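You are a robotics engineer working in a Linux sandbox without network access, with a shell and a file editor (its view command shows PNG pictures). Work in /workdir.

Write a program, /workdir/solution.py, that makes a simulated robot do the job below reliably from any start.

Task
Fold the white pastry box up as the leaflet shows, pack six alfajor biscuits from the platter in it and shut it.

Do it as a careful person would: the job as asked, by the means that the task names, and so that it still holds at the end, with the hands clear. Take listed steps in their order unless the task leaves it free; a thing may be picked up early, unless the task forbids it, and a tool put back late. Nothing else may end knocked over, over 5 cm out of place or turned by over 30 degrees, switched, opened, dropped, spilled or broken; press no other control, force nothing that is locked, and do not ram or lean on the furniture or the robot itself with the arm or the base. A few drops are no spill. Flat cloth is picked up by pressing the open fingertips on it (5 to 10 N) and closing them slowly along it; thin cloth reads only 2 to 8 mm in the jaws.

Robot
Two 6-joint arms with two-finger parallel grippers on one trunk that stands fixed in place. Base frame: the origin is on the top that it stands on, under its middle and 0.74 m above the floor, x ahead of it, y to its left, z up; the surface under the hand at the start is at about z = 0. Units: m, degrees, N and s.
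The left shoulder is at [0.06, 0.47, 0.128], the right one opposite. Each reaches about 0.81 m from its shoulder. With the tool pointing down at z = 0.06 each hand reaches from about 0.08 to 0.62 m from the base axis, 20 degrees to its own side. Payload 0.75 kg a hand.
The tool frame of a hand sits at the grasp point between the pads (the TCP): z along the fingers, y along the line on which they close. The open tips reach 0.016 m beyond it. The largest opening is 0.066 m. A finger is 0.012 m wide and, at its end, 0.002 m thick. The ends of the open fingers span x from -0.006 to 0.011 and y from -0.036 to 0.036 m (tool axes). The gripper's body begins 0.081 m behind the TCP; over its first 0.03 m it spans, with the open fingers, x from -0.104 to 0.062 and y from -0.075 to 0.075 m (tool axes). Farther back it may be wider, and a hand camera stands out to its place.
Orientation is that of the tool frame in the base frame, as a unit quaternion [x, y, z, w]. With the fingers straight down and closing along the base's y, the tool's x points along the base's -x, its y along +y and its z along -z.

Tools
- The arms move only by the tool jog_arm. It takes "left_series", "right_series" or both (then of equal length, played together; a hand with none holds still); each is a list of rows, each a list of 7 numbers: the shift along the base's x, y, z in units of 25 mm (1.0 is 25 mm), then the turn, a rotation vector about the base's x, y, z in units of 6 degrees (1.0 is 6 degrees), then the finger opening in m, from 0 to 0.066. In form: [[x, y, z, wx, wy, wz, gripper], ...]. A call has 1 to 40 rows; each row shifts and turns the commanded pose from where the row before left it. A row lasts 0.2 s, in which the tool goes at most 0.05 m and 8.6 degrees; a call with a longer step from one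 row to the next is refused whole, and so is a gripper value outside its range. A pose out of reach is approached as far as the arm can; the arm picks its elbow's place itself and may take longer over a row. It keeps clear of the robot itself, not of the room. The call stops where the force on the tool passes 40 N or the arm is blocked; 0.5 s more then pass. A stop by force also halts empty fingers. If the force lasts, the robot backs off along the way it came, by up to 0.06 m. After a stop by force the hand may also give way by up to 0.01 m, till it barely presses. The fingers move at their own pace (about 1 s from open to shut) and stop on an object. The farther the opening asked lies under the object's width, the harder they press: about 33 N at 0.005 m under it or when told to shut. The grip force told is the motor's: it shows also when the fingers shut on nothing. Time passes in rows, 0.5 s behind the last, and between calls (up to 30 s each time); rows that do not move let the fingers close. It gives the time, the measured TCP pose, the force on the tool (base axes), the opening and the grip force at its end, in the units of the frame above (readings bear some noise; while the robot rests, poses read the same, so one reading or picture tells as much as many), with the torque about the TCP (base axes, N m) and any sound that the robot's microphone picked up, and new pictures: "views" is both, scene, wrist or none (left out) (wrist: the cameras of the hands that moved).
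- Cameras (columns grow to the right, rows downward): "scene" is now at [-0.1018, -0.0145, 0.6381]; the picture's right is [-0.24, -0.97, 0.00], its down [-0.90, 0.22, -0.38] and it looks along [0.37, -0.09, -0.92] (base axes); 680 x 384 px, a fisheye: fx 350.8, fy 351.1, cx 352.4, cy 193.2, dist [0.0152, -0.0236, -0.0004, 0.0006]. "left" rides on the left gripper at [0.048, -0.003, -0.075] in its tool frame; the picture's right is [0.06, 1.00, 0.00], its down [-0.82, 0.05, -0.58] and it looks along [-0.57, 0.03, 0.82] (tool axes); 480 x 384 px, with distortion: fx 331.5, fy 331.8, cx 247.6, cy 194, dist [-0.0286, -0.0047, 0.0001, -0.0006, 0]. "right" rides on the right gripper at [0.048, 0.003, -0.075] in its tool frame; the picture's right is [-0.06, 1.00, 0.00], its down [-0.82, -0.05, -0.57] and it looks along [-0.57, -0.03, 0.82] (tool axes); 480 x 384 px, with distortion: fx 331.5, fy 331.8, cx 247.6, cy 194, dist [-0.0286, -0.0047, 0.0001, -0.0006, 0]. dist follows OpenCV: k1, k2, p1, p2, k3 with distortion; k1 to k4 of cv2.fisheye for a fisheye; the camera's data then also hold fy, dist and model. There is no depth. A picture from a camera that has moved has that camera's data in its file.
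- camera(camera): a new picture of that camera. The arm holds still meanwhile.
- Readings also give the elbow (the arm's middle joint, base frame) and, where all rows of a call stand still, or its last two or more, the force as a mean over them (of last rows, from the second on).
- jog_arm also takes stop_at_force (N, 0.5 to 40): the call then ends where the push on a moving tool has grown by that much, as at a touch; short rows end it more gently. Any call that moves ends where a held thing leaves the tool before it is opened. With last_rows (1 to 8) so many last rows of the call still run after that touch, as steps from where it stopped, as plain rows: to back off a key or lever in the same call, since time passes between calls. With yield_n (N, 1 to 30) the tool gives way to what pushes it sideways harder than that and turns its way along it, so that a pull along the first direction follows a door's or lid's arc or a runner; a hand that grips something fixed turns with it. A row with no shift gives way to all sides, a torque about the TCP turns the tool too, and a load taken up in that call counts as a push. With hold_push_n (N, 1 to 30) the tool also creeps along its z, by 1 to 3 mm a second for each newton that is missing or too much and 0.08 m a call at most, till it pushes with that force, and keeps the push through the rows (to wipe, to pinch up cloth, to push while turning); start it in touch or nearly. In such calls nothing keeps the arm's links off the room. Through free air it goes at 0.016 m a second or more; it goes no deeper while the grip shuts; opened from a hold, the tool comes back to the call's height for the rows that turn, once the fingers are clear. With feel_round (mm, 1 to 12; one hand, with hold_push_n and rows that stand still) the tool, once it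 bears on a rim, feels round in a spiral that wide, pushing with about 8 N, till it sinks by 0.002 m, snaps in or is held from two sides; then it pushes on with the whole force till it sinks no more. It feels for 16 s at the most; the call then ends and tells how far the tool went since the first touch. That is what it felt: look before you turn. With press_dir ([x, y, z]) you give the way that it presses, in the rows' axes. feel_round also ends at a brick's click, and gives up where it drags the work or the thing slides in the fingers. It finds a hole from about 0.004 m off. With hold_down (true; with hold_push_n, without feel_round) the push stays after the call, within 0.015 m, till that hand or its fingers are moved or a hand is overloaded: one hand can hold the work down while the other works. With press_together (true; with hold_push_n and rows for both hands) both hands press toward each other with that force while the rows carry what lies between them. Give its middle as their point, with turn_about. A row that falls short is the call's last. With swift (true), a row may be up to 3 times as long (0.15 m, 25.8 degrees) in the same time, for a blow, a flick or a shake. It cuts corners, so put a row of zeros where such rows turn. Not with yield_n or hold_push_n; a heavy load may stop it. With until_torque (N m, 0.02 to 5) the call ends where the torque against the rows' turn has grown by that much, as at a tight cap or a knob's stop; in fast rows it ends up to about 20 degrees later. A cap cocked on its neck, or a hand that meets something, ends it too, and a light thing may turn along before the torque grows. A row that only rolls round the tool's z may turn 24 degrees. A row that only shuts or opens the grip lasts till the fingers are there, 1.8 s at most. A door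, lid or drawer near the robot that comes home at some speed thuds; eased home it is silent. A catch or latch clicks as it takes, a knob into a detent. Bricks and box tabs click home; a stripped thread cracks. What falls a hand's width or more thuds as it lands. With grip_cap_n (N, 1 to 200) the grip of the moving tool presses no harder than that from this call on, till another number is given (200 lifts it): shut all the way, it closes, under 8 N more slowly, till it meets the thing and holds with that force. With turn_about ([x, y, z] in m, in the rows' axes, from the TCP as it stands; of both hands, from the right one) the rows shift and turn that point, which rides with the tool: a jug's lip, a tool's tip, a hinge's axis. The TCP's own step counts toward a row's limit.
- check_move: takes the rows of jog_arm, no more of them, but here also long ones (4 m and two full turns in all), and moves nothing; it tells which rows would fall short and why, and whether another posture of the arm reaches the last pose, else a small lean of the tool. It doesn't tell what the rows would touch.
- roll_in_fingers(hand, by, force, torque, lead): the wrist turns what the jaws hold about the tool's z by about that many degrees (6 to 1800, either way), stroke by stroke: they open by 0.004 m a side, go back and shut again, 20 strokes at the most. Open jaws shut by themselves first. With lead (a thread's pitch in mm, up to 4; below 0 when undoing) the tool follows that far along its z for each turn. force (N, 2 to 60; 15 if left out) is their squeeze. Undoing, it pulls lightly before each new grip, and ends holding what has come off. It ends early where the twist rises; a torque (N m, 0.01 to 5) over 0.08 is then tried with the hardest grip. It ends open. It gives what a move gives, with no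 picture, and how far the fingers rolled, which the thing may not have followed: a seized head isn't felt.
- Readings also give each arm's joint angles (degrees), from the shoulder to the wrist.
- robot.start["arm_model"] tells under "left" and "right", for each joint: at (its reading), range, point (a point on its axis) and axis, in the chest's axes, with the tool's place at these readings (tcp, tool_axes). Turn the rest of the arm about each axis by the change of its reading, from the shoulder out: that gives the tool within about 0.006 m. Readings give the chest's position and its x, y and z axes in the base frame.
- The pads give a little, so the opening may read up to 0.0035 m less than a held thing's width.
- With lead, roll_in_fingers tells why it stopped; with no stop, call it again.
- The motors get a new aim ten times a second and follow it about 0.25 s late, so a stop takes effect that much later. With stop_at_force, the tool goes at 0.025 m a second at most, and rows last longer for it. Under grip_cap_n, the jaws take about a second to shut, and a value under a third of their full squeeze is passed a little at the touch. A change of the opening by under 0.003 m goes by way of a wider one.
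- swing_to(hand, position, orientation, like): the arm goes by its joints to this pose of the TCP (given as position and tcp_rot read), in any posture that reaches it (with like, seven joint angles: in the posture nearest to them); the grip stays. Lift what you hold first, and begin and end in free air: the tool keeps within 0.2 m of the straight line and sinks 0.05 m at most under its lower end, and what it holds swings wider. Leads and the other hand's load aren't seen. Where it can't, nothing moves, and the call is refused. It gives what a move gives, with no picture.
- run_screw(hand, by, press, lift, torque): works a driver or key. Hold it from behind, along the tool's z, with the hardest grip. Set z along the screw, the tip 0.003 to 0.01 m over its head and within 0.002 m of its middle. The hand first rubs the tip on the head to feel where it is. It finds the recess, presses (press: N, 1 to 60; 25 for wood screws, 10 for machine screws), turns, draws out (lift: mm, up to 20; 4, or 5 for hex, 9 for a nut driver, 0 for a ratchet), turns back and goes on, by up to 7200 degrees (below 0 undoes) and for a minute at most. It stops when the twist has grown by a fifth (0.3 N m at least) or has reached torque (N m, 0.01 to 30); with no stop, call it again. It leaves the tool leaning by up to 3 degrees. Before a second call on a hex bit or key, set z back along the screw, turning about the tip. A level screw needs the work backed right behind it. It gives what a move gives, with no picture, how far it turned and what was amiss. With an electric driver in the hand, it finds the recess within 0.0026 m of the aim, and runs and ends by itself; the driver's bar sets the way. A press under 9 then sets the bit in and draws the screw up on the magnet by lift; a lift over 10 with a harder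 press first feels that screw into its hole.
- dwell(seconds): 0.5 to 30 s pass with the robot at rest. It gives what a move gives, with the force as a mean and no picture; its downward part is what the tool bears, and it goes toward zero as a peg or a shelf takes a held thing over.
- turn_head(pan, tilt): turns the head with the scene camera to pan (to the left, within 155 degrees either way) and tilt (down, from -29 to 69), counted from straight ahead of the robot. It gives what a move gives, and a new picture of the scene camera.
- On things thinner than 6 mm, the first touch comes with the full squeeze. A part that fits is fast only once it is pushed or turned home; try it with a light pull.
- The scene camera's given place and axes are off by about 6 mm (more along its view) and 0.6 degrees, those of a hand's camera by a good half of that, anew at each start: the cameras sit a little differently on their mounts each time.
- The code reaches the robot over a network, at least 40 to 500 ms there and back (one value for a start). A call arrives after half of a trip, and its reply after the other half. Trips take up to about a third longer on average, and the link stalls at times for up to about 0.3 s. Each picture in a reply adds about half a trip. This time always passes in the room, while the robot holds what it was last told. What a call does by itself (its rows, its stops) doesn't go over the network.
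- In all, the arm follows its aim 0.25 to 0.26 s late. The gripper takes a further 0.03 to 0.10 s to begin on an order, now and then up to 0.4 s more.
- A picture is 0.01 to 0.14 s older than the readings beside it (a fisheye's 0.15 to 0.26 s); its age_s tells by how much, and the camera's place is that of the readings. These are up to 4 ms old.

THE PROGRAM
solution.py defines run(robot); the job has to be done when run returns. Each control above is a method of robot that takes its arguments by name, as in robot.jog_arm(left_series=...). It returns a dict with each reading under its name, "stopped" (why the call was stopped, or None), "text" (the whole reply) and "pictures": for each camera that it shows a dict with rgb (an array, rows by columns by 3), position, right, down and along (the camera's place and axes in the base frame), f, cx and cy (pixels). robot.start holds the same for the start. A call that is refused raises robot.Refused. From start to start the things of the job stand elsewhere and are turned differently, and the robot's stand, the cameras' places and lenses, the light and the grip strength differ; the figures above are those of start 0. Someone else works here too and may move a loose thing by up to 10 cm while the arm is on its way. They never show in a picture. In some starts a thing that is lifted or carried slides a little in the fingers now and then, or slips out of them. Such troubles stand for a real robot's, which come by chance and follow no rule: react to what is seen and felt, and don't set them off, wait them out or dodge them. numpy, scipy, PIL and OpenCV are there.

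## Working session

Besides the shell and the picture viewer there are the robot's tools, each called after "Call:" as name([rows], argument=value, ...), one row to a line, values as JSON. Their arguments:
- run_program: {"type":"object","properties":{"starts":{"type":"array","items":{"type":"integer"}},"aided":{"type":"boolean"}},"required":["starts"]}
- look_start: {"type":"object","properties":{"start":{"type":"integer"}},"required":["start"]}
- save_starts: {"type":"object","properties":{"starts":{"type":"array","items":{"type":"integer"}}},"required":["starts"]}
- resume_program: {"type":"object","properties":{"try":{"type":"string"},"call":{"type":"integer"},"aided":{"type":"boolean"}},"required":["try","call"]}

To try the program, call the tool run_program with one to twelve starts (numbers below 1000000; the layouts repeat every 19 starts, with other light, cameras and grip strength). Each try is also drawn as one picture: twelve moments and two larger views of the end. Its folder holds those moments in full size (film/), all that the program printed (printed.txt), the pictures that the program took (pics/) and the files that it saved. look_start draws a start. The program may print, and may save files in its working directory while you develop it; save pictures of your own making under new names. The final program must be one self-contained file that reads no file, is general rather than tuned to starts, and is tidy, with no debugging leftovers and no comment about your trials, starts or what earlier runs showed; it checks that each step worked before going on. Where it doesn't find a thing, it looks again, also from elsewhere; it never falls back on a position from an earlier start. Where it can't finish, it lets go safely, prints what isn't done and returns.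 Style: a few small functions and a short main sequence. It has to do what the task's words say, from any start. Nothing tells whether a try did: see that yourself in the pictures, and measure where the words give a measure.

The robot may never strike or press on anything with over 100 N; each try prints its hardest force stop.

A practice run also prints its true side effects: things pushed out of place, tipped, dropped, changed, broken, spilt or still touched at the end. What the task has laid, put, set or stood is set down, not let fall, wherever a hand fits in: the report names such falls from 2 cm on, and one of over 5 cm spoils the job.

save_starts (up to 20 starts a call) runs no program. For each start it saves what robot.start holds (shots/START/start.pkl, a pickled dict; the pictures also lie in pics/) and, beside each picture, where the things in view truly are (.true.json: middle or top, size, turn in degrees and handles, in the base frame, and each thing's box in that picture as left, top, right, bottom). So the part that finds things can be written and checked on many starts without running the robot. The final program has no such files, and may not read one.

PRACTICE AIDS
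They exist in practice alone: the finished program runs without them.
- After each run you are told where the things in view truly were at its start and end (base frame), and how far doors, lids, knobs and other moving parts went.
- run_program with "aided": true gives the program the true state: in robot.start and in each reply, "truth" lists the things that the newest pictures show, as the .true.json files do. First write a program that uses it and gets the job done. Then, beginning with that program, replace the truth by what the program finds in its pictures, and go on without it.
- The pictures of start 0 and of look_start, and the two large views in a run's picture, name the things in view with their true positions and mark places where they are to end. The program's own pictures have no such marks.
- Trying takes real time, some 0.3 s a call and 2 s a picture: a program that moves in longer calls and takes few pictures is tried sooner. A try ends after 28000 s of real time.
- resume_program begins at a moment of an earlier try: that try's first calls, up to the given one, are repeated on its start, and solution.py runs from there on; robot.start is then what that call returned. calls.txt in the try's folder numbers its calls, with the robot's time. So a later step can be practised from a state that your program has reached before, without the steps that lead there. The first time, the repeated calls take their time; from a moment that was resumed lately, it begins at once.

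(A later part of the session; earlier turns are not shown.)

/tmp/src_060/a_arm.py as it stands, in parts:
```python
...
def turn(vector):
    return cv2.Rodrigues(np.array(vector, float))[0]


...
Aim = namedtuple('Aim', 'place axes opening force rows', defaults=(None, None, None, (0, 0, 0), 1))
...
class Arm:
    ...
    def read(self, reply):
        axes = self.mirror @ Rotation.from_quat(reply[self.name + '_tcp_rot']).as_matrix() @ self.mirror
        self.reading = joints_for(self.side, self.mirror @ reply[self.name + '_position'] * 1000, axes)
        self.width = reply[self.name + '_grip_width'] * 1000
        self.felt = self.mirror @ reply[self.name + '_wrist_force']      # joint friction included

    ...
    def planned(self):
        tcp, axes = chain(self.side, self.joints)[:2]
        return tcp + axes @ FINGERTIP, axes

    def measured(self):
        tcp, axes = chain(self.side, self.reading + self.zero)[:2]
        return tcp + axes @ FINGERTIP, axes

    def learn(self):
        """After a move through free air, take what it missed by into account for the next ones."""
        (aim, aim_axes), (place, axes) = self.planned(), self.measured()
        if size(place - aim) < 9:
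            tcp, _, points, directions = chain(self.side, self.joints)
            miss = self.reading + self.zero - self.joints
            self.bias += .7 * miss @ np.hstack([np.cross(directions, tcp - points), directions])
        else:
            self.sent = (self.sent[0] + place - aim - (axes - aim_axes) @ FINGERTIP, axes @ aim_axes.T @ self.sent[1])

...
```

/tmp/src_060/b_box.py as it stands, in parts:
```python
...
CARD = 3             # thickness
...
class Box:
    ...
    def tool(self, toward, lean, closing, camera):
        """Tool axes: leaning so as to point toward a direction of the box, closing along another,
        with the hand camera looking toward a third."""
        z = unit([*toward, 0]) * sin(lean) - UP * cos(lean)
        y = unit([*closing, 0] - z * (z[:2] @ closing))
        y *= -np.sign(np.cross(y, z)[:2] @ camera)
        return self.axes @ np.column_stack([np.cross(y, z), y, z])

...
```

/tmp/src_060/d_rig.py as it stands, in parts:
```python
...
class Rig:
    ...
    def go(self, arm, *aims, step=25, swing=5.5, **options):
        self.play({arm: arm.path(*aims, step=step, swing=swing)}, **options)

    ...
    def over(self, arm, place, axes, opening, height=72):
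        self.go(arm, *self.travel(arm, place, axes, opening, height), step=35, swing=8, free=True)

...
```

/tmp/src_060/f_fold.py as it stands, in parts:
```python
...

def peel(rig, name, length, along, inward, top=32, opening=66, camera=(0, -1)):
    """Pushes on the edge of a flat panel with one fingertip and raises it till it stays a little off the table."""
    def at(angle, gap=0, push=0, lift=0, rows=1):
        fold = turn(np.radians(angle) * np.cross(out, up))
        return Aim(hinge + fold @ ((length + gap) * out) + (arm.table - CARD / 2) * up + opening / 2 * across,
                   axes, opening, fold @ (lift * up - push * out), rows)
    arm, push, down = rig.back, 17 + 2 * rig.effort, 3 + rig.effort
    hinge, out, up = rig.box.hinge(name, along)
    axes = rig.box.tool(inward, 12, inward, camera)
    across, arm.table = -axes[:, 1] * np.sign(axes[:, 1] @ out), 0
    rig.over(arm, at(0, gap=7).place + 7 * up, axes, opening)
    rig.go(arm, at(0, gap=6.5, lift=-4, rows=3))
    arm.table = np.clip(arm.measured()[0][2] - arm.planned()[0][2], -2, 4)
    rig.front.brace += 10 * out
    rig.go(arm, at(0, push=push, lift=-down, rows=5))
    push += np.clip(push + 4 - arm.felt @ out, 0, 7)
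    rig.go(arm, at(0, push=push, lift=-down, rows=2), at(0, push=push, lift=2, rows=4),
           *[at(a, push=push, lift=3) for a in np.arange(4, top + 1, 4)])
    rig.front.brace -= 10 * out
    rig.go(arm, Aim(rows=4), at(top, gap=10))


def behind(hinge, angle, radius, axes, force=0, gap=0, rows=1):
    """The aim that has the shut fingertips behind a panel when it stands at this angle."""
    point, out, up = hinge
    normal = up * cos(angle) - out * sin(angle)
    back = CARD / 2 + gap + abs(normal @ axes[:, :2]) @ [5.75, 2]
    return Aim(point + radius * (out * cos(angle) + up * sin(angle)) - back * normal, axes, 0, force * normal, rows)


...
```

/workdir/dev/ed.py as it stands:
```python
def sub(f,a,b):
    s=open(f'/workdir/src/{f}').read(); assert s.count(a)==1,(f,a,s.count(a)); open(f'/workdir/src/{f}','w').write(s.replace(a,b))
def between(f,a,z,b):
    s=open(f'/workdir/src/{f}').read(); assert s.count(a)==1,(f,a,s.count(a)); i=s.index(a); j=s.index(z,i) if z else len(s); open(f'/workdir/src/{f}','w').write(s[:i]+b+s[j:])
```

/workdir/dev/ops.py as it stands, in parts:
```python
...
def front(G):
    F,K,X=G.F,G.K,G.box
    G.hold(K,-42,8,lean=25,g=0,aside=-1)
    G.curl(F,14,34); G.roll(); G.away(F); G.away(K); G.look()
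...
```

```bash
cd /workdir; cat src/g_lid.py src/h_pack.py src/z_main.py
```

```text
# ---------------------------------------------------------------- the lid

def fold_wing(rig, side):
    box, sign, name = rig.box, SIDES[side], side + ' wing'
    hold(rig, rig.front, (-20 * sign, 165), box.tool((0, 1), 35, (1, 0), (0, 1)), opening=24)
    if box.angle[name] < 22:
        peel(rig, name, 41.7, 10.5, (-sign, 0), top=36)
    bend(rig, name, 41.7, box.tool((-sign, 0), 20, (1, 0), (0, -1)), 176, along=25.5)


def upright(box, lean, way=-1):
    """Tool axes that lean and close in the box's lengthwise plane, pointing to its front (-1) or its back (1)."""
    return box.tool((0, way), lean, (0, 1), (-1, 0))


def fold_flap(rig):
    box = rig.box
    hold(rig, rig.front, (0, 155), upright(box, 33, 1))
    if box.angle['flap'] < 22:
        peel(rig, 'flap', 42, 0, (0, -1), top=40, opening=30, camera=(-1, 0))
    bend(rig, 'flap', 42, upright(box, 30), 98)


def lid_point(wall, lid, length=122.5):
    """The point (y, z) so far along the lid, for these angles of the back wall and the lid."""
    return [66.8, CARD / 2] + 50 * heading(wall) + length * heading(wall + lid)


def lift_lid(rig):
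    """Lifts the lid by its flap, so that it stays far enough off the table for a finger."""
    def grip(wall, lid, flap, opening=0, out=0, rows=1):
        tip = lid_point(wall, lid) + (20 + out) * heading(wall + lid + flap)
        return Aim(box.at(0, *tip), upright(box, 90 - wall - lid - flap), opening, rows=rows)
    box, arm, flap = rig.box, rig.back, rig.box.angle['flap']
    rig.over(arm, *grip(0, 0, flap, 26, out=30)[:3])
    rig.go(arm, grip(0, 0, flap, 26))
    rig.go(arm, grip(0, 0, flap, rows=4))
    for quarter in np.linspace(0, 1, 13)[1:].reshape(4, 3):
        rig.go(arm, *[grip(52 * t, 18 * t, flap - 8 * t) for t in quarter], step=15)
    rig.go(arm, *[grip(19 + 33 * t, 5 + 13 * t, flap - 8 * t) for t in (.8, .6, .4, .2, 0)])
    rig.go(arm, grip(19, 5, flap, 26, rows=3), grip(19, 5, flap, 26, out=32))
    box.angle.update({'back wall': 17, 'lid': 4})


def pass_lid(rig):
    """Takes the back hand, shut, down past the end of the raised lid."""
    rig.over(rig.back, rig.box.at(0, 250, 135), upright(rig.box, 30), 0, height=135)
    rig.go(rig.back, Aim(rig.box.at(0, 266, 80), upright(rig.box, 53)))


def raise_back(rig):
    """Pushes the back wall upright from under the lid; let go, it comes about half way back."""
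    def at(wall, lid, lean, force=0, gap=0):
        face = max(107 - lean, wall + lid)
        normal = heading(face + 90)
        tip = lid_point(wall, lid) - 59 * heading(face) - (3.5 + gap) * normal
        return Aim(box.at(0, *tip), upright(box, lean), 0, box.axes @ [0, *force * normal])
    box, arm = rig.box, rig.back
    hold(rig, rig.front, (0, -6), upright(box, 25, 1))
    if box.angle['back wall'] + box.angle['lid'] < 19:
        lift_lid(rig)
    pass_lid(rig)
    rig.go(arm, Aim(box.at(0, 256, 26)), Aim(box.at(0, 212, 22)))
    for stage in ((26, 5, 53, 1), (33, 6, 56, 2), (45, 9, 58, 2), (58, 10, 55, 3), (72, 11, 52, 4), (84, 12, 50, 5),
                  (90, 12, 50, 6)):
        rig.go(arm, at(*stage), step=10)
    rig.go(arm, *[at(*stage, gap=2) for stage in ((75, 10, 50), (60, 7, 54), (45, 3, 58), (36, 0, 58))], step=15)
    rig.go(arm, Aim(box.at(0, 225, 90), upright(box, 50)), Aim(box.at(0, 255, 110), upright(box, 25)))
    box.angle.update({'back wall': 41, 'lid': 3})


def push_lid(box, wall, lid, length, lean, force, opening=66):
    """The aim that has the upper of the open fingers against the outside of the lid."""
    normal = heading(max(107 - lean, wall + lid) + 90)
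    back = CARD / 2 + 2 * (wall + lid + lean < 180)
    tip = lid_point(wall, lid, length) - back * normal + opening / 2 * heading(-lean)
    return Aim(box.at(0, *tip), upright(box, lean), opening, box.axes @ [0, *force * normal])


def straddle_lid(box, lid, force=2, opening=66):
    """The aim that has one finger on the upright back wall and the other on the lid."""
    low, along = np.array([68.5, 42]), heading(90 + lid)
    start = lid_point(90, lid, 0) + CARD / 2 * heading(lid) - low
    span = start + along * (np.sqrt((start @ along)**2 + opening**2 - start @ start) - start @ along)
    return Aim(box.at(0, *low + span / 2), upright(box, np.degrees(np.arctan2(span[1], -span[0]))), opening,
               box.axes @ [0, *force * heading(180 + lid)], 2)


def swing_lid(rig):
    """Pushes the back wall upright and the lid half way over; a lid that is bent already is pushed near its hinge."""
    box, arm = rig.box, rig.back
    wall, lid = box.angle['back wall'], box.angle['lid']
    pass_lid(rig)
    if lid < 13:
        rig.go(arm, Aim(box.at(0, 228, 46)), push_lid(box, 45, 5, 66, 58, 1)._replace(rows=6))
        for stage in ((58, 8, 62, 59, 2), (72, 12, 62, 59, 3), (84, 16, 62, 56, 4), (90, 24, 61, 52, 4),
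                      (90, 38, 61, 47, 3), (90, 48, 60, 42, 3)):
            rig.go(arm, push_lid(box, *stage), step=10)
    else:
        rig.go(arm, push_lid(box, max(43, wall - 10), min(lid, 55), 20, 58, 0, 30))
        for angle in np.linspace(max(50, wall), 87, 4):
            rig.go(arm, push_lid(box, angle, min(lid, 55), 20, 58, 3, 30), step=6)
        rig.go(arm, *[straddle_lid(box, 55, 3, opening) for opening in (30, 42, 54)])
    rig.go(arm, straddle_lid(box, 55))


def press_flap(box, lid, flap, radius, force=0, gap=0):
    """The aim that has the fingertips on the outside of the flap while the back wall is upright."""
    normal = heading(180 + lid + flap)
    tip = lid_point(90, lid) + radius * heading(90 + lid + flap) - (CARD + gap) * normal
    return Aim(box.at(0, *tip), box.tool((0, 1), 55, (1, 0), (0, 1)), 44, box.axes @ [0, *force * normal], 2)


def shut_lid(rig):
    """The back hand swings the lid over while the front hand first holds the box and then tucks the flap in."""
    box, front, back = rig.box, rig.front, rig.back
    rig.over(front, box.at(0, -60, 65), box.tool((0, 1), 45, (1, 0), (0, 1)), 44, height=80)
    rig.go(front, Aim(box.at(0, -60, 57), rows=2), Aim(force=-22 * UP))
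    swing_lid(rig)
    ready, most = press_flap(box, 55, 35, 32, gap=10), 103 + 3 * rig.effort
    rig.go(front, Aim(rows=2), Aim(box.at(0, -95, 70)), Aim(box.at(0, -100, 136), ready.axes), ready)
    for lid, *stage in ((55, 48, 32, 0), (55, 68, 31, 2), (55, 85, 29, 4), (57, 100, 27, 5), (63, most, 26, 5),
                        (69, most + 1, 25, 5), (74, most, 23, 5)):
        rig.together({front: [press_flap(box, lid, *stage)], back: [straddle_lid(box, lid)]})
    rig.go(front, Aim(front.planned()[0] + box.axes @ [0, -25, 12], rows=3))
    for lid in (80, 85, 91):
        rig.go(back, straddle_lid(box, lid, 5))
    rig.go(back, Aim(rows=3))
    box.angle.update({'back wall': 89, 'lid': 93, 'flap': 86})


def lid_angle(box, view):
    """Of a lid that is nearly shut: the angle that best puts its far rim where the picture turns from card to wood."""
    def contrast(lid):
        rim = np.array([box.at(-87, *lid_point(88, lid, length)) for length in range(50, 121, 5)])
        return view.contrast(rim, -2 * box.axes[:, 0])
    return max(range(60, 97, 2), key=contrast)


def press_lid(rig):
    """Presses a lid home whose flap is already in the box."""
    box, arm = rig.box, rig.front
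    rig.over(arm, box.at(0, -30, 100), box.tool((0, 1), 15, (1, 0), (0, 1)), 44, height=110)
    rig.go(arm, Aim(box.at(0, -35, 50), force=-4 * UP), Aim(force=-4 * UP, rows=3), step=8)
    rig.go(arm, Aim(box.at(0, -35, 62), rows=5))


# ---------------------------------------------------------------- packing

# Where each biscuit goes in the box (x, y), the way the fingers close there, and the hand's tilt off the walls.
BEDS = np.array([(-54, 27, 0, 0, 10), (54, 27, 0, 0, -10), (-54, -23, 0, 0, 10), (54, -23, 0, 0, -10),
                 (0, 27, 30, 0, 0), (0, -22, 25, -10, 0)])
BISCUIT = 18         # height
PLATTER = 8          # height of its bottom
# Corners of the fingers round a biscuit, at their tips and level with the box's rim.
FINGER_CORNERS = np.array([[(a * x, b * y, z) for a in (-1, 1) for b in (-1, 1)] for x, y, z in ((6, 29, 0), (15, 42, -45))])


def look_down(rig, point, distance):
    return rig.look_at(rig.front, point, distance, rig.box.tool((1, .6), 30, (0, 1), (-1, 0)))


def packed(rig):
    """The places (x, y) in the box of the biscuits that the front hand's camera sees in it."""
    box = rig.box
    view = look_down(rig, box.at(0, 0, 20), 220)
    seen = find_biscuits(view, box.at(0, 0, CARD + BISCUIT), half=115, cell=1)
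    places = ((seen[:, :3] - box.at(0, 0, 0)) @ box.axes)[:, :2]
    return places[(abs(places) < [74, 55]).all(1) & (seen[:, 3] > .45)]


def loose_biscuits(rig, view):
    """The tops of the biscuits outside the box, the nearest first."""
    seen = find_biscuits(view)
    seen = seen[np.isinf(rig.box.first_hit(view.camera()[0], seen[:, :3])) & (seen[:, 3] > .5), :3]
    return seen[np.argsort(size(seen - rig.box.at(0, 0, 0)))]


def free_beds(inside):
    return [bed for bed in BEDS if (size(inside - bed[:2]) > 40).all()]


def carrying(box, yaw=0, about_x=0, about_y=0):
    """The axes of the tool that holds a biscuit, turned and tilted by so many degrees."""
    return turn(box.axes @ np.radians([about_x, about_y, 0])) @ yawed(yaw) @ box.tool((0, 1), 12, (1, 0), (0, 1))


def locate(rig, top, axes):
    """Looks closely at a biscuit on the platter or on the table. Gives the place for the fingertips."""
    rig.over(rig.front, np.array([*top[:2], 46]), axes, 66, height=66)
    view = rig.view(rig.front)
    seen = np.vstack([find_biscuits(view, [*top[:2], base + BISCUIT], half=45, cell=.75) + [0, 0, 0, base / 150]
                      for base in (PLATTER, 0)])
    seen = seen[(size(seen[:, :2] - top[:2]) < 25) & (seen[:, 3] > .4)]
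    if not len(seen):
        raise Trouble('the biscuit is no longer where it was')
    return seen[seen[:, 3].argmax(), :3] - 12 * UP


def pick(rig, place, opening):
    """Closes the fingers gently on the biscuit below them."""
    arm = rig.front
    rig.go(arm, Aim(place + 22 * UP, opening=opening, rows=2), Aim(place, rows=3), free=True)
    for _ in range(3):
        if arm.width > 42:
            rig.go(arm, Aim(opening=0), Aim(rows=4), grip_cap_n=3.5)


def check_held(arm):
    if not 35 < arm.width < 46:
        raise Trouble('the biscuit is not in the fingers')


def set_down(rig, place, axes):
    """Carries the held biscuit to where the fingertips are at this place and lets go of it."""
    arm = rig.front
    check_held(arm)
    rig.over(arm, place + 22 * UP, axes, 0, height=66)
    check_held(arm)
    rig.go(arm, Aim(place, rows=4), free=True)
    rig.go(arm, Aim(opening=46), Aim(), Aim(place - 22 * axes[:, 2], rows=2), Aim(place - 56 * axes[:, 2]))


def lay_in(rig, bed):
    set_down(rig, rig.box.at(*bed[:2], 9.5 + .3 * size(bed[3:])), carrying(rig.box, *bed[2:]))


def fill_beds(rig, inside):
    """Moves loose biscuits to the beds that are free; one that can't be laid there goes back."""
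    axes, tops = carrying(Box(FIRST_PLACE)), loose_biscuits(rig, rig.scene)
    for spot in rig.box.at(0, -130, 0), rig.box.at(0, -250, 0):
        if not len(tops):
            tops = loose_biscuits(rig, look_down(rig, spot, 300))
    for top, bed in zip(tops, free_beds(inside)):
        place = locate(rig, top, axes)
        pick(rig, place, 58)
        try:
            lay_in(rig, bed)
        except Trouble:
            set_down(rig, place, axes)
            raise


def move_stray(rig, stray, others):
    """Moves a biscuit that lies astray in the box to the nearest free bed."""
    def room(axes):
        tips, shanks = (FINGER_CORNERS @ axes.T @ box.axes)[..., :2] + stray
        return min(([87, 58] - abs(shanks)).min(), size(tips[:, None] - others).min(initial=99) - 20)
    box, place = rig.box, rig.box.at(*stray, CARD + 6)
    axes = max((carrying(box, yaw, tilt) for yaw in range(-90, 91, 15) for tilt in (0, -12)), key=room)
    rig.over(rig.front, place - 60 * axes[:, 2], axes, 52)
    pick(rig, place, 52)
    lay_in(rig, min(free_beds(others) or BEDS, key=lambda bed: size(stray - bed[:2])))


def pack(rig):
    inside = np.zeros((0, 2))
    for round_ in range(9):
        astray = size(inside[:, None] - BEDS[:, :2]).min(1)
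        if (astray > 9).any() and round_ < 6:
            rig.attempt(move_stray, inside[astray.argmax()], np.delete(inside, astray.argmax(), 0))
        elif len(inside) < 6 or len(loose_biscuits(rig, rig.scene)):
            rig.attempt(fill_beds, inside)
        else:
            return rig.go(rig.front, Aim(), grip_cap_n=200)
        inside = packed(rig)
    raise Trouble(f'{len(inside)} biscuits are in the box')
# ---------------------------------------------------------------- the job

# Where the box is worked on (x, y, yaw), so that both hands have room.
TRAY_PLACE, WING_PLACE, LID_PLACE = np.array([[243, -130, 180.], [185, -22, 180], [235, -22, 187]])
RAISED_WAYS = [{'back wall': wall, 'lid': lid} for wall in range(0, 60, 3) for lid in (-2, 2, 6)]
SHUT_WAYS = [{'back wall': wall, 'lid': lid} for wall in range(34, 91, 4) for lid in range(-24, wall + 8, 3)]


def sweep(name):
    """The ways that one panel may stand."""
    lowest = -45 if 'ear' in name else 57 if 'side' in name else 0
    return [{name: angle} for angle in range(lowest, 112, 3)]


def side_ways(side):
    """The ways that a side may stand before its ears are folded; an upright one has them bent outward."""
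    return [{f'{side} side': angle, f'{side} front ear': ear, f'{side} back ear': ear}
            for angle in range(0, 106, 3) for ear in [np.interp(angle, [62, 84], [0, -33])]]


def work(rig, place, action, arguments, least, *choices):
    """Repeats an action, with the box at this place, till a picture shows the panels at their least angles."""
    rig.effort = 0
    for _ in range(6):
        bring_box(rig, place)
        trouble = rig.attempt(action, *arguments, choices=choices or [sweep(name) for name in least])
        if all(rig.box.angle[name] >= angle for name, angle in least.items()):
            return
        if "robot's body" in trouble:
            place = place + [12, 10, 0]
        else:
            rig.effort = np.clip(rig.effort + (-1 if trouble else 1), -1, 3)
    raise Trouble(f'the {" and the ".join(least)} will not stay folded')


def lock_front(rig):
    """Rolls the front wall over the ears and presses it down till both of its tabs have clicked."""
    rig.clicks = 0
    for x in (0, -45, 45, 0, 0):
        work(rig, TRAY_PLACE, fold_front, [], {'inner wall': 90}, FRONT_WAYS)
        if rig.clicks < 2:
            rig.attempt(press_front, x, choices=[FRONT_WAYS])
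        if rig.clicks >= 2:
            return rig.box.angle.update(FRONT_WAYS[-1])
    raise Trouble('the tabs of the front wall do not click in')


def fold_tray(rig):
    for side, place in (('far', FIRST_PLACE), ('near', TRAY_PLACE)):
        work(rig, place, fold_side, [side], {f'{side} side': 70}, side_ways(side))
    for end in ('back', 'front'):
        for side in SIDES:
            ear = f'{side} {end} ear'
            work(rig, TRAY_PLACE, fold_ear, [side, end], {ear: 70}, sweep(f'{side} side'), sweep(ear))
    work(rig, TRAY_PLACE, square_sides, [], {'far side': 80, 'near side': 80})
    lock_front(rig)
    rig.box.angle.update({f'{side} {part}': 90 for side in SIDES for part in ('side', 'front ear')})


def fold_lid(rig):
    for side in SIDES:
        work(rig, WING_PLACE, fold_wing, [side], {f'{side} wing': 80})
    work(rig, LID_PLACE, fold_flap, [], {'flap': 30})
    work(rig, LID_PLACE, raise_back, [], {'back wall': 30}, RAISED_WAYS, sweep('flap'))


def shut(rig):
    box, pressed, rig.effort = rig.box, False, -1
    for _ in range(8):
        nearly = box.angle['back wall'] + box.angle['lid'] > 150
        if nearly and pressed and lid_angle(box, rig.scene) >= 88:
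            return
        rig.effort = min(2, rig.effort + (not nearly))
        rig.attempt(press_lid if nearly else shut_lid, choices=[SHUT_WAYS, sweep('flap')])
        pressed = nearly
    raise Trouble('the lid will not stay shut')


def get_ready(rig):
    calibrate(rig, 3)
    bring_box(rig, FIRST_PLACE)
    calibrate(rig, len(SURVEY))


def run(robot):
    left = {get_ready: 'squaring the blank up', fold_tray: 'folding the tray', fold_lid: 'folding the lid',
            pack: 'packing the biscuits', shut: 'shutting the box'}
    try:
        rig = begin(robot)
        for step in list(left):
            step(rig)
            del left[step]
        print('The box is folded, packed with six biscuits and shut.')
    except Trouble as trouble:
        print(f'Stopped: {trouble}. Not done: {", ".join(left.values())}.')
```

```bash
cd /workdir; cat dev/act.sh; cat dev/wrap.py | head -90; ls runs | tail -5; ls runs/060* | head
```

```text
# bash dev/act.sh RUN START PATTERN [Nth] [width]: log of the Nth action matching the pattern
awk -v pat="## $3" -v n=${4:-1} '/^## /{p=0; if(index($0,pat)==1 && ++c==n) p=1} p{print}' runs/$1_start$2/log.txt | grep -v "park\|>lift\| lift " | sed -E "s/^([0-9]+) t[0-9]+ [^ ]*/\1/; s/  */ /g; s/\(the readings.*one\)*//; s/ b\([^)]*\)//g; s/the force on the tool passed its limit/FORCE/; ${NOE:+s/ e\([^)]*\)//g}" | cut -c1-${5:-140}

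# ======== development harness ========
import os, sys, pickle, traceback
from scipy.spatial import cKDTree
np.set_printoptions(suppress=True,linewidth=250,precision=1)
FAKE='FAKE' in os.environ; _TXT=[]; _BIS=[]; _NOTES=[]
def say(*a): _TXT.append(' '.join(str(x) for x in a))
_v=lambda v,d=0:'('+' '.join(f'{x:.{d}f}' for x in v).replace('-0 ','0 ')+')'
def note(*a): _NOTES.append((len(_W.log)-1,*a))
def _bx(x,y,z,st=12):
    g=[np.linspace(a,b,max(2,int(abs(b-a)/st)+2)) for a,b in (x,y,z)]; P=np.stack(np.meshgrid(*g,indexing='ij'),-1).reshape(-1,3)
    return P[(np.isin(P[:,0],x))|(np.isin(P[:,1],y))|(np.isin(P[:,2],z))]
_BODY=np.vstack([_bx((-28,35),(-75,75),(-81,-111)),_bx((-30,30),(-36,36),(-111,-225)),_bx((-104,-28),(-22,22),(-81,-135)),_bx((38,62),(-10,10),(-66,-88))])
def _fing(g):
    o=[]
    for z in np.linspace(16,-80,25):
        f=lambda *v:np.interp(-z,[-16,40,80],v)
        o+=[(x,s*(g/2+y),z) for s in(-1,1) for x in (f(-1.5,-12,-23),f(10,21,33)) for y in (f(0,4.5,9),f(2,18,30))]
    return np.array(o)
def _cloud(a,q,g):
    p,R,P,A=chain(a.side,q); t=np.linspace(0,1,16)[:,None]; d=unit(P[3]-P[2]); u=unit(np.cross(d,[0,0,1])); v=np.cross(d,u)
    arm=np.vstack([P[2]+(P[3]-P[2])*t+30*w for w in (u,-u,v,-v)])
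    return np.vstack([_BODY@R.T+p,arm]),_fing(g)@R.T+p
_LIM=np.radians([[-175,175],[-104,70],[-88,88],[-175,175],[-105,126],[-175,175]])
def _check(G,paths,free):
    n=max(map(len,paths.values())); worst={}; fr=G.box.frames()
    def mark(k,v,lim,i):
        if v<lim and v<worst.get(k,(1e9,))[0]: worst[k]=(v,i)
    last={a:a.joints for a in G.arms}
    for i in range(n):
        C=[]
        for a in G.arms:
            if a in paths: p,R,g=paths[a][min(i,len(paths[a])-1)][:3]; q=joints_for(a.side,p-R@FINGERTIP,R)
            else: q,g=a.joints,a.opening
            b,f=_cloud(a,q,g); C.append(np.vstack([b,f])); k='F' if a.side>0 else 'K'
            if a not in paths: continue
            mark(k+' jump',-np.degrees(abs(q-last[a]).max()),-20,i); last[a]=q
            mark(k+' reach',606-size(chain(a.side,q)[2][3]-[60,470*a.side,128]),20,i); mark(k+' q5',np.degrees(q[4]),15,i)
            m=np.degrees(np.minimum(q-_LIM[:,0],_LIM[:,1]-q)); mark(k+f' lim{m.argmin()+1}',m.min(),4,i)
            mark(k+' table',b[:,2].min(),20,i)
            mark(k+' pole',(np.hypot(b[:,0]+.16*b[:,2],b[:,1])-28-12*(b[:,2]<110)).min(),35,i)
            mark(k+' base',np.hypot(b[:len(_BODY),0]-60,b[:len(_BODY),1]-470*a.side).min()-92,30,i)
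            if G.mirror[1,1]<0: c=C[-1]; mark(k+' leaflet',.8*(397+.29*(235+c[:,1])+.71*c[:,2]-c[:,0]+(c[:,1]<-290)*999).min(),12,i)
            for nm,(R,t) in fr.items():
                o=PANELS[nm][1]; lo,hi=[*o.min(0),0],[*o.max(0),3]
                l=(b-t)@R; mark(f'{k} {nm}',size(l-np.clip(l,lo,hi)).min(),10,i)
                if free and i>2 and R[2,2]<.99: l=(f-t)@R; mark(f'{k} finger {nm}',size(l-np.clip(l,lo,hi)).min(),4,i)
        mark('hands',cKDTree(C[0]).query(C[1])[0].min(),20,i)
    G.worst=worst
    if worst: say('   !!',', '.join(f'{k} {v:.0f}@{i}/{n}' for k,(v,i) in worst.items()))
_ab=lambda n:{'far wing':'FWg','near wing':'NWg'}.get(n) or ''.join(w[0] for w in n.split()).upper()
def _truth(G,r,state={}):
    "true box pose and angles in the planning frame"
    T={x['name'][17:]:x for x in r.get('truth',[]) if x['name'].startswith('white pastry box')}; f=G.mirror[1,1]; old=dict(state)
    for n,x in T.items():
        n=n.replace('lid ','').replace('left','far' if f>0 else 'near').replace('right','near' if f>0 else 'far')
        if 'now' in x: state[n]=x['now']
    A=[];B=[]
    if '' in T: A.append(0); B.append(complex(*T['']['centre'][:2])); state['tilt']=T['']['tilt']
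    for n,h in (('front wall',-66.5j),('back wall',66.8j),('left side',-89),('right side',89),('lid',116.8j),('lid flap',239.3j),('wall top',-116.5j)):
        if n in T and T[n]['pivot'][2]<.003: A.append(h); B.append(complex(*T[n]['pivot'][:2]))
    if len(A)>1:
        A=np.array(A); B=np.array(B)*1000; a=np.angle(((B-B.mean())*(A-A.mean()).conj()).sum()); c=B.mean()-A.mean()*np.exp(1j*a)
        state['pose']=np.array([c.real,c.imag*f,(np.degrees(a) if f>0 else 180-np.degrees(a))%360])
    bis=[f"b{_v(np.array(x['centre'])*[1000,1000*f,1000])}" for x in r.get('truth',[]) if x['name'].startswith('alfajor') and min([size(np.array(x['centre'])-c) for c in _BIS]+[1])>.003 and not _BIS.append(np.array(x['centre']))]
    news=' '.join(f'{_ab(n)}={v:.0f}' for n,v in state.items() if n!='pose' and round(v)!=round(old.get(n,0)))
    if 'pose' in state and abs(state['pose']-old.get('pose',0)).max()>1.2: news+=f" B{_v(state['pose'])}"
    elif 'pose' in old: state['pose']=old['pose'] if len(A)<2 else state['pose']
    return state,news+' '+' '.join(bis) if bis else news
def _caller():
    return '>'.join(f.name for f in traceback.extract_stack()[:-2] if f.name not in('run','go','together','main','attempt','step','work','fold_tray','fold_lid','get_ready') and f.name[0] not in '<_')[-24:]
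_play0=Rig.play
def _play(G,paths,free=False,**k):
    if FAKE: _check(G,paths,free)
    bad=''
    try: _play0(G,paths,free,**k)
    except Trouble as e: bad=str(e); raise
    finally:
        r=G.reply; s=f"{len(_W.log)-1} t{r['time']:.0f} {_caller()}"
        for a in paths:
            p=a.planned()[0]; s+=f" {'F' if a.side>0 else 'K'}{_v(p)} e{_v(a.measured()[0]-p,1)} f{_v(G.mirror@r[a.name+'_wrist_force'])} g{a.width:.0f}"
        say(s,bad,r.get('heard',''),'|',_truth(G,r)[1])
Rig.play=_play
_view0=Rig.view
def _view(G,arm=None):
    v=_view0(G,arm); st,news=_truth(G,_W.log[-1][2])
    note('view',arm.side if arm else 0,dict(flip=G.mirror[1,1],pose=G.box.pose.copy(),angle=dict(G.box.angle),head=G.head.copy(),zero=[a.zero.copy() for a in G.arms],mount=[a.mount.copy() for a in G.arms],truth=dict(st)))
    if news: say('   seen |',news)
    return v
Rig.view=_view
060_start27
060_start32
060_start34
060_start35
060_start37
runs/060_start20:
calls.txt
film
film.png
log.pkl
log.txt
notes.pkl
pics
printed.txt
solution.py
```

```bash
cd /workdir; for s in 20 21 22 23 24 25 26 27 34 35 37; do echo == $s; awk '/^## /{p=(index($0,"## fold_flap")==1)} p{print}' runs/060_start$s/log.txt | grep "peel \|^## " | sed -E "s/^([0-9]+) t[0-9]+ [^ ]*/\1/; s/  */ /g; s/ b\([^)]*\)//g; s/the force on the tool passed its limit/FORCE/" | cut -c1-110; done
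```

```text
== 20
## fold_flap 0
234 K(265 -292 3) e(-2.3 0.5 0.3) f(-4 -2 16) g30 | 
235 K(264 -286 3) e(-1.0 -1.4 0.1) f(-12 -23 12) g32 | 
236 K(263 -276 30) e(-1.3 6.1 -0.2) f(1 0 -6) g30 | 
237 K(264 -284 37) e(0.5 0.2 -0.3) f(7 6 -3) g30 | 
## fold_flap 1
251 K(265 -291 3) e(-1.5 -0.8 0.2) f(-1 -2 16) g30 | 
252 K(264 -284 3) e(-0.5 -1.2 0.1) f(-12 -27 19) g33 | 
253 K(263 -275 30) e(0.4 -2.3 -2.8) f(0 -9 -3) g32 | F=41
254 K(264 -282 37) e(1.3 -0.3 -1.2) f(6 6 -3) g30 | F=19
== 21
## fold_flap 0
257 K(265 -295 3) e(-1.6 0.1 1.8) f(-3 -4 18) g30 | 
258 K(265 -288 5) e(-1.5 -1.6 0.2) f(-5 -21 4) g33 | 
259 K(263 -279 32) e(-4.2 6.1 -1.8) f(0 -1 -8) g30 | F=1
260 K(264 -286 38) e(0.2 0.5 -1.4) f(7 6 -3) g30 | 
## fold_flap 1
## fold_flap 0
283 K(264 -291 3) e(-2.0 1.3 1.6) f(-1 -2 22) g30 | 
284 K(264 -285 5) e(-1.4 -2.4 0.1) f(-11 -26 12) g33 | 
285 K(262 -275 32) e(-1.1 -0.9 -3.0) f(0 -9 -5) g31 | F=45
286 K(263 -283 38) e(-0.3 -0.6 -0.7) f(7 6 -3) g30 | F=20
== 22
## fold_flap 0
237 K(266 -298 3) e(-1.6 0.3 0.7) f(-2 -2 17) g30 | 
238 K(265 -291 4) e(-0.5 -1.1 0.3) f(-9 -23 13) g32 | 
239 K(264 -282 31) e(-3.7 5.8 -2.0) f(0 -1 -7) g30 | 
240 K(265 -289 37) e(-1.2 0.1 -2.2) f(6 4 -5) g30 | 
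== 23
## fold_flap 0
268 K(264 -295 3) e(-2.0 -1.3 0.3) f(-8 -7 21) g30 | 
269 K(264 -289 3) e(-0.7 -0.1 0.3) f(-9 -19 14) g32 | 
270 K(263 -279 30) e(0.5 -1.1 -2.0) f(0 -15 -2) g32 | F=36
271 K(263 -286 37) e(1.0 0.1 -1.1) f(7 6 -2) g30 | F=14
== 24
## fold_flap 0
240 K(266 -319 3) e(-2.0 -0.9 0.8) f(-4 -3 20) g30 | 
241 K(266 -312 4) e(-1.8 -1.3 0.3) f(-4 -18 3) g32 | 
242 K(264 -302 31) e(-1.5 -1.0 0.7) f(-2 -16 1) g32 | F=41
243 K(265 -310 37) e(1.1 1.0 1.4) f(1 2 -5) g30 | F=17
== 25
## fold_flap 0
230 K(270 -294 3) e(-0.9 -1.3 1.5) f(-2 -4 24) g30 | 
231 K(269 -288 5) e(-0.1 -1.0 0.4) f(-8 -21 5) g33 | 
232 K(268 -278 32) e(-3.4 6.3 -0.7) f(0 0 -7) g30 | F=1
233 K(269 -285 38) e(0.0 0.6 -0.6) f(6 5 -3) g30 | 
## fold_flap 1
247 K(270 -293 3) e(-1.6 -1.2 1.2) f(-3 -4 24) g30 | 
248 K(270 -286 4) e(-0.4 -1.4 0.4) f(-9 -24 13) g33 | 
249 K(268 -277 31) e(-0.7 0.2 -2.0) f(2 -8 -3) g31 | F=46
250 K(269 -284 38) e(0.3 -0.6 -0.7) f(5 4 -3) g30 | F=20
== 26
## fold_flap 0
281 K(267 -295 3) e(-2.4 0.9 1.1) f(-3 -2 21) g29 | 
282 K(267 -288 4) e(-1.0 -2.6 0.3) f(-10 -27 17) g32 | 
283 K(265 -278 31) e(-4.4 6.1 -0.7) f(0 -1 -4) g30 | F=10
284 K(266 -286 38) e(-1.1 0.8 -0.0) f(7 6 -3) g30 | 
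== 27
## fold_flap 0
287 K(264 -296 3) e(-1.5 -0.6 0.2) f(1 0 21) g30 | 
288 K(263 -289 3) e(-0.9 0.2 0.3) f(-10 -21 17) g32 | 
289 K(262 -280 30) e(-3.5 5.1 -4.1) f(0 0 -9) g30 | 
290 K(263 -287 37) e(0.3 -0.6 -2.1) f(8 6 -4) g30 | 
== 34
## fold_flap 0
237 K(266 -294 3) e(-1.7 0.5 1.6) f(-2 -3 21) g30 | 
238 K(265 -288 5) e(-0.8 -0.3 0.4) f(-9 -20 2) g32 | 
239 K(264 -278 32) e(-0.4 -2.5 -2.3) f(1 -14 -2) g32 | F=36
240 K(265 -286 38) e(-0.4 -0.9 -1.7) f(6 5 -4) g30 | F=14
== 35
## fold_flap 0
263 K(265 -308 3) e(-0.3 -0.4 2.0) f(-1 -4 25) g30 | 
264 K(264 -301 5) e(-0.4 2.3 1.1) f(-4 -14 -0) g31 | F=1
265 K(263 -292 32) e(-4.5 7.9 -3.3) f(-1 -2 -8) g30 | 
266 K(264 -299 39) e(0.6 0.9 -2.1) f(8 5 -4) g30 | 
## fold_flap 1
279 K(263 -304 3) e(-0.4 -0.3 2.1) f(-2 -4 28) g30 | 
280 K(263 -298 5) e(-0.3 -0.0 1.2) f(-6 -18 -2) g32 | 
281 K(262 -288 32) e(-3.9 7.1 -2.3) f(-1 -1 -8) g30 | F=5
282 K(262 -296 39) e(0.7 0.6 -0.2) f(6 5 -3) g30 | 
== 37
## fold_flap 0
264 K(266 -292 3) e(-1.3 -0.2 1.4) f(-3 -4 20) g30 | 
265 K(265 -286 5) e(-0.1 -3.1 0.1) f(-10 -25 11) g33 | 
266 K(264 -276 32) e(0.9 -4.6 -1.8) f(-2 -19 1) g32 | F=37
267 K(265 -284 38) e(1.4 -0.4 -1.5) f(6 6 -3) g30 | F=15
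```

```bash
cd /workdir; for s in 20 21 22 23 24 25 26 27 32 34 35 37; do echo -n "$s: "; awk '/^## /{p=(index($0,"## fold_side")==1||index($0,"## fold_wing")==1); h=$2" "$3" "$4; n=0} p&&/peel /{n++; if(n==3) print h, $0}' runs/060_start$s/log.txt | sed -E "s/fold_//; s/ [0-9]+ t[0-9]+ [^ ]* K\([^)]*\)//; s/  */ /g; s/ g[0-9]+//; s/B\(.*//" | cut -c1-70 | tr '\n' ';'; echo; done; cat /tmp/o1 /tmp/o2
```

```text
20: side far 0 e(0.1 -1.8 -1.3) f(21 8 3) | FS=31;side near 0 e(16.9 -4.5 -3.6) f(0 -1 -6) | NS=5;wing far 0 e(-1.7 -1.1 -0.2) f(15 6 -0) | FWg=40;wing near 0 e(-0.4 -2.5 -2.0) f(-16 -1 -3) | NWg=33;
21: side far 0 e(-0.8 -2.6 -3.1) f(22 7 1) | FS=28;side near 0 e(-1.4 0.1 -3.1) f(-18 1 -2) | NS=29;wing far 0 e(-13.4 0.2 -6.9) f(8 7 -3) | FWg=1;wing far 1 e(-5.9 -2.4 -3.2) f(14 6 0) | FWg=45;wing near 0 e(9.8 -3.1 -1.7) f(0 -1 -5) | NWg=9;
22: side far 0 e(-1.4 -1.5 -2.1) f(21 9 2) | FS=29;side near -1 e(-1.6 -2.7 -4.0) f(-16 -2 -4) | NS=27;wing far 0 e(-14.2 -1.1 -7.0) f(7 6 -3) | FWg=4;wing near 0 e(10.0 -4.2 -1.3) f(0 -1 -6) | NWg=9;
23: side far 0 e(-0.0 -2.4 -0.7) f(19 9 0) | FS=31;side near 0 e(18.1 -5.9 -3.7) f(-1 -1 -7) | ;side near 1 e(1.5 -1.9 -4.1) f(-15 0 -4) | NS=27;wing far 0 e(-0.3 -0.7 0.4) f(18 8 1) | FWg=36;wing near 0 e(0.5 -3.5 -1.8) f(-15 -1 -3) | NWg=33;
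24: side far 0 e(-0.2 -3.7 -3.2) f(18 6 -1) | FS=28;side near 0 e(-1.6 -1.2 -3.2) f(-18 -1 -2) | NS=28;wing far 0 e(-0.4 -0.9 -0.5) f(19 4 2) | FWg=35;wing near 0 e(-1.2 -2.7 -1.1) f(-16 0 -2) | NWg=34;
25: side far 0 e(-17.8 1.6 -6.3) f(6 8 -4) | FS=5;side near 0 e(-1.1 -1.1 -1.7) f(-19 -1 -1) | NS=30;wing far 0 e(-1.6 -0.5 -1.2) f(17 10 2) | FWg=36;wing near 0 e(-1.4 -1.7 -1.3) f(-16 0 -1) | NWg=34;
26: side far 0 e(-17.0 -0.6 -8.1) f(7 8 -3) | ;side far 1 e(-1.5 -1.0 -1.2) f(20 9 1) | FS=31;side near 0 e(-2.6 -0.9 -2.4) f(-18 0 -1) | NS=29;wing far 0 e(-14.3 -2.5 -7.1) f(6 6 -3) | ;wing far 1 e(-14.7 -1.5 -4.7) f(6 5 -2) | FWg=8;wing near 0 e(-1.3 -2.1 -2.4) f(-15 0 -2) | NWg=32;
27: side far 0 e(-14.7 1.1 -5.7) f(7 8 -2) | FS=6;side near 0 e(-0.6 -1.6 -2.7) f(-18 0 -2) | NS=30;wing far 0 e(-13.9 -0.0 -6.1) f(7 7 -4) | FWg=4;wing near 0 e(-0.5 -2.3 -2.0) f(-15 2 -2) | NWg=34;
32: side far 0 e(0.8 -0.9 -1.0) f(20 10 1) | FS=30;side near 0 e(-0.3 -2.6 -3.8) f(-16 -2 -3) | NS=28;
34: side far 0 e(0.6 -0.9 -2.3) f(21 11 0) | FS=29;side near 0 e(-1.2 -2.4 -5.0) f(-18 1 -3) | NS=26;wing far 0 e(-0.3 -0.4 -1.4) f(20 8 0) | FWg=34;wing near 0 e(-1.1 -2.0 -2.4) f(-16 1 -2) | NWg=32;
35: side far 0 e(-17.2 1.9 -5.2) f(7 8 -2) | FS=6;side near 0 e(-1.4 -1.2 -2.3) f(-18 0 -1) | NS=29;wing far 0 e(-14.5 -1.6 -7.0) f(7 8 -3) | FWg=2;wing far 1 e(-2.8 -1.1 -1.9) f(18 8 0) | FWg=37;wing near 0 e(-1.8 -2.0 -2.5) f(-16 0 -2) | NWg=32;
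37: side far 0 e(-0.8 -2.1 0.7) f(19 6 2) | FS=33;side near 0 e(-0.6 -1.6 -3.0) f(-17 -2 -1) | NS=29;wing far 0 e(-12.6 -1.5 -6.7) f(7 7 -3) | FWg=5;wing far 1 e(-8.8 -2.1 -2.2) f(9 5 -3) | FWg=51;wing near 0 e(0.1 -0.8 -2.3) f(-16 0 -1) | NWg=33;
```

```bash
cd /workdir; cat > /tmp/e1.py <<'EOF'
exec(open('dev/ed.py').read())
between('f_fold.py','def peel(','def behind(','''def peel(rig, name, length, along, inward, top=32, opening=66, camera=(0, -1)):
    """Pushes on the edge of a flat panel with one fingertip and raises it till it stays a little off the table.
    A fingertip that slides off the edge is set on again, harder."""
    def at(angle, gap=0, push=0, lift=0, rows=1):
        fold = turn(np.radians(angle) * np.cross(out, up))
        return Aim(hinge + fold @ ((length + gap) * out) + (arm.table - CARD / 2) * up + opening / 2 * across,
                   axes, opening, fold @ (lift * up - push * out), rows)
    arm, axes = rig.back, rig.box.tool(inward, 12, inward, camera)
    hinge, out, up = rig.box.hinge(name, along)
    across = -axes[:, 1] * np.sign(axes[:, 1] @ out)
    for effort in np.minimum(rig.effort + np.arange(3), 3):
        push, down, arm.table = 17 + 2 * effort, 3 + effort, 0
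        rig.over(arm, at(0, gap=7).place + 7 * up, axes, opening)
        rig.go(arm, at(0, gap=6.5, lift=-4, rows=3))
        arm.table = np.clip(arm.miss() @ up, -2, 4)
        rig.front.brace += 10 * out
        rig.go(arm, at(0, push=push, lift=-down, rows=5))
        push += np.clip(push + 4 - arm.felt @ out, 0, 7)
        rig.go(arm, at(0, push=push, lift=-down, rows=2), at(0, push=push, lift=2, rows=4),
               *[at(a, push=push, lift=3) for a in np.arange(4, top + 1, 4)])
        slid_off = arm.miss() @ out < -4
        rig.front.brace -= 10 * out
        rig.go(arm, Aim(rows=4), at(top, gap=10))
        if not slid_off:
            return


''')
sub('a_arm.py','''    def learn(self):''','''    def miss(self):
        """From where the fingertips should be to where they are."""
        return self.measured()[0] - self.planned()[0]

    def learn(self):''')
EOF
cat dev/ed.py; python3 /tmp/e1.py; sed -n 18,48p src/f_fold.py; cat /tmp/o1 /tmp/o2
```

```text
def sub(f,a,b):
    s=open(f'/workdir/src/{f}').read(); assert s.count(a)==1,(f,a,s.count(a)); open(f'/workdir/src/{f}','w').write(s.replace(a,b))
def between(f,a,z,b):
    s=open(f'/workdir/src/{f}').read(); assert s.count(a)==1,(f,a,s.count(a)); i=s.index(a); j=s.index(z,i) if z else len(s); open(f'/workdir/src/{f}','w').write(s[:i]+b+s[j:])
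def peel(rig, name, length, along, inward, top=32, opening=66, camera=(0, -1)):
    """Pushes on the edge of a flat panel with one fingertip and raises it till it stays a little off the table.
    A fingertip that slides off the edge is set on again, harder."""
    def at(angle, gap=0, push=0, lift=0, rows=1):
        fold = turn(np.radians(angle) * np.cross(out, up))
        return Aim(hinge + fold @ ((length + gap) * out) + (arm.table - CARD / 2) * up + opening / 2 * across,
                   axes, opening, fold @ (lift * up - push * out), rows)
    arm, axes = rig.back, rig.box.tool(inward, 12, inward, camera)
    hinge, out, up = rig.box.hinge(name, along)
    across = -axes[:, 1] * np.sign(axes[:, 1] @ out)
    for effort in np.minimum(rig.effort + np.arange(3), 3):
        push, down, arm.table = 17 + 2 * effort, 3 + effort, 0
        rig.over(arm, at(0, gap=7).place + 7 * up, axes, opening)
        rig.go(arm, at(0, gap=6.5, lift=-4, rows=3))
        arm.table = np.clip(arm.miss() @ up, -2, 4)
        rig.front.brace += 10 * out
        rig.go(arm, at(0, push=push, lift=-down, rows=5))
        push += np.clip(push + 4 - arm.felt @ out, 0, 7)
        rig.go(arm, at(0, push=push, lift=-down, rows=2), at(0, push=push, lift=2, rows=4),
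               *[at(a, push=push, lift=3) for a in np.arange(4, top + 1, 4)])
        slid_off = arm.miss() @ out < -4
        rig.front.brace -= 10 * out
        rig.go(arm, Aim(rows=4), at(top, gap=10))
        if not slid_off:
            return


def behind(hinge, angle, radius, axes, force=0, gap=0, rows=1):
    """The aim that has the shut fingertips behind a panel when it stands at this angle."""
    point, out, up = hinge
    normal = up * cos(angle) - out * sin(angle)
```

```bash
cd /workdir; sleep 200; ps aux | grep g6 | head -3 | cut -c1-80; cat /tmp/o1 /tmp/o2; free -m
```

```text
agent    13878  0.0  0.0   4320  2672 ?        S    10:06   0:00 grep g6
               total        used        free      shared  buff/cache   available
Mem:            3984        2826        1171          13         221        1157
Swap:              0           0           0
```

```bash
cd /workdir; for i in $(seq 1 55); do [ -s /tmp/o2 ] && break; sleep 10; done; cat /tmp/o1; echo; cat /tmp/o2; cat dev/lib.py | head -40
```

```text
import sys,time,pickle,glob; sys.path.insert(0,'/workdir/dev')
import geo
for f in sorted(glob.glob('/workdir/src/[a-y]*.py')): exec(compile(open(f).read(),f,'exec'))
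np.set_printoptions(suppress=True,linewidth=200,precision=2)
I=np.eye(3)
def notes(run,s): return pickle.load(open(f'/workdir/runs/{run:03d}_start{s}/notes.pkl','rb'))
def replay(run,s):
    "yields (call index, rig, view, note) for each picture taken"
    L=geo.load(run,s); N=notes(run,s); V={n[0]:n for n in N if n[1]=='view'}; rig=Rig(None,L[0][2],int(list(V.values())[-1][3]['flip']))
    for i,(n,k,r) in enumerate(L):
        if 'left_position' in r:
            for a in rig.arms: a.read(r)
        if i in V:
            arm={0:None,1:rig.front,-1:rig.back}[V[i][2]]
            yield i,rig,View(r['pictures'][k['camera']],rig.mirror,arm.mount if arm else rig.head,rig.arms,arm),V[i][3]
def overlay(view,box,z=1):
    im=cv2.resize(view.lens['rgb'],None,fx=z,fy=z,interpolation=cv2.INTER_CUBIC)
    for u in view.pixels(visible_edges(box,view)[0]): cv2.circle(im,tuple(((u+.5)*z).astype(int).tolist()),1,(255,0,0),-1)
    return im
def dataset(*runs): return [d for r in runs for d in pickle.load(open(f'/workdir/dev/D{r}.pkl','rb'))]
def setup(d,true=False):
    p=dict(d['pic']); p['rgb']=cv2.imdecode(p['rgb'],1); n=d['note']
    v=View(p,np.diag([1.,n['flip'],1]),n['head'],[]); v.screens=d['screens']
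    b=Box(d['after'] if true else n['pose']); b.angle.update({k:x for k,x in d['truth'].items() if k in PANELS} if true else n['angle']); return v,b
```

```bash
cd /workdir; for i in $(seq 1 24); do [ -s /tmp/o2 ] && break; sleep 10; done; cat /tmp/o1; echo; cat /tmp/o2; ps aux | grep g6 | head -3 | cut -c1-80
```

```text
agent    14120  0.0  0.0   4320  2664 ?        S    10:19   0:00 grep g6
```

```bash
cd /workdir; kill -- -$(cat /tmp/bash_jobs.1000/5f55dc218455/pid); sleep 1; pkill -f g6.py; ls -la dev/D*.pkl; sed -n '/def choices_for/,/class R/p' dev/g4.py; cat dev/ds.py; echo $OMP_NUM_THREADS
```

```text
-rw-r--r-- 1 agent agent 101883845 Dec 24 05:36 dev/D53.pkl
-rw-r--r-- 1 agent agent   1261964 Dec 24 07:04 dev/D54.pkl
-rw-r--r-- 1 agent agent   1254312 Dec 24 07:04 dev/D55.pkl
-rw-r--r-- 1 agent agent 113811253 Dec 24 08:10 dev/D56.pkl
-rw-r--r-- 1 agent agent 115600137 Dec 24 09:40 dev/D60.pkl
def choices_for(act):
    w=act.split() or ['']
    if w[0]=='fold_side': return [side_ways(w[1])]
    if w[0]=='fold_ear': return [sweep(w[1]+' side'),sweep(f'{w[1]} {w[2]} ear')]
    if w[0]=='square_sides': return [sweep('far side'),sweep('near side')]
    if w[0]=='fold_wing': return [sweep(w[1]+' wing')]
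    if w[0]=='fold_flap': return [sweep('flap')]
    if w[0] in('fold_front','press_front'): return [FRONT_WAYS]
    if w[0]=='raise_back': return [RAISED_WAYS,sweep('flap')]
    if w[0] in('shut_lid','press_lid'): return [SHUT_WAYS]
    return []
class R: 
"dataset of scene pictures with the belief before them and the truth: python3 dev/ds.py RUN..."
exec(open('/workdir/dev/lib.py').read())
import re,os
_ab=lambda n:{'far wing':'FWg','near wing':'NWg'}.get(n) or ''.join(w[0] for w in n.split()).upper()
for run in map(int,sys.argv[1:]):
  D=[]
  for d in sorted(glob.glob(f'/workdir/runs/{run:03d}_start*')):
    s=int(d.split('start')[1]); L=geo.load(run,s); act={}; cur=''
    for l in open(d+'/log.txt'):
        if l.startswith('##'): cur=l[3:].strip()
        elif ' box (' in l: act[int(l.split()[0])]=(cur,[float(x) for x in re.search(r'box \((.*?)\)',l)[1].split()]); cur=''
    for i,rig,v,n in replay(run,s):
        if v.carrier or i not in act or i<8: continue
        T=dict(n['truth']); t={x['name'][17:]:x for x in L[i][2].get('truth',[]) if x['name'].startswith('white')}
        if 'lid' in t and 'back wall' not in t: T['back wall']=np.degrees(np.arcsin(np.clip((t['lid']['pivot'][2]-.0015)/.05,-1,1)))
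        p=dict(v.lens); p['rgb']=cv2.imencode('.png',p['rgb'])[1]
        D.append(dict(run=run,s=s,i=i,act=act[i][0],after=np.array(act[i][1]),pic=p,screens=v.screens,note=n,truth=T))
  pickle.dump(D,open(f'/workdir/dev/D{run}.pkl','wb')); print(run,len(D))
```

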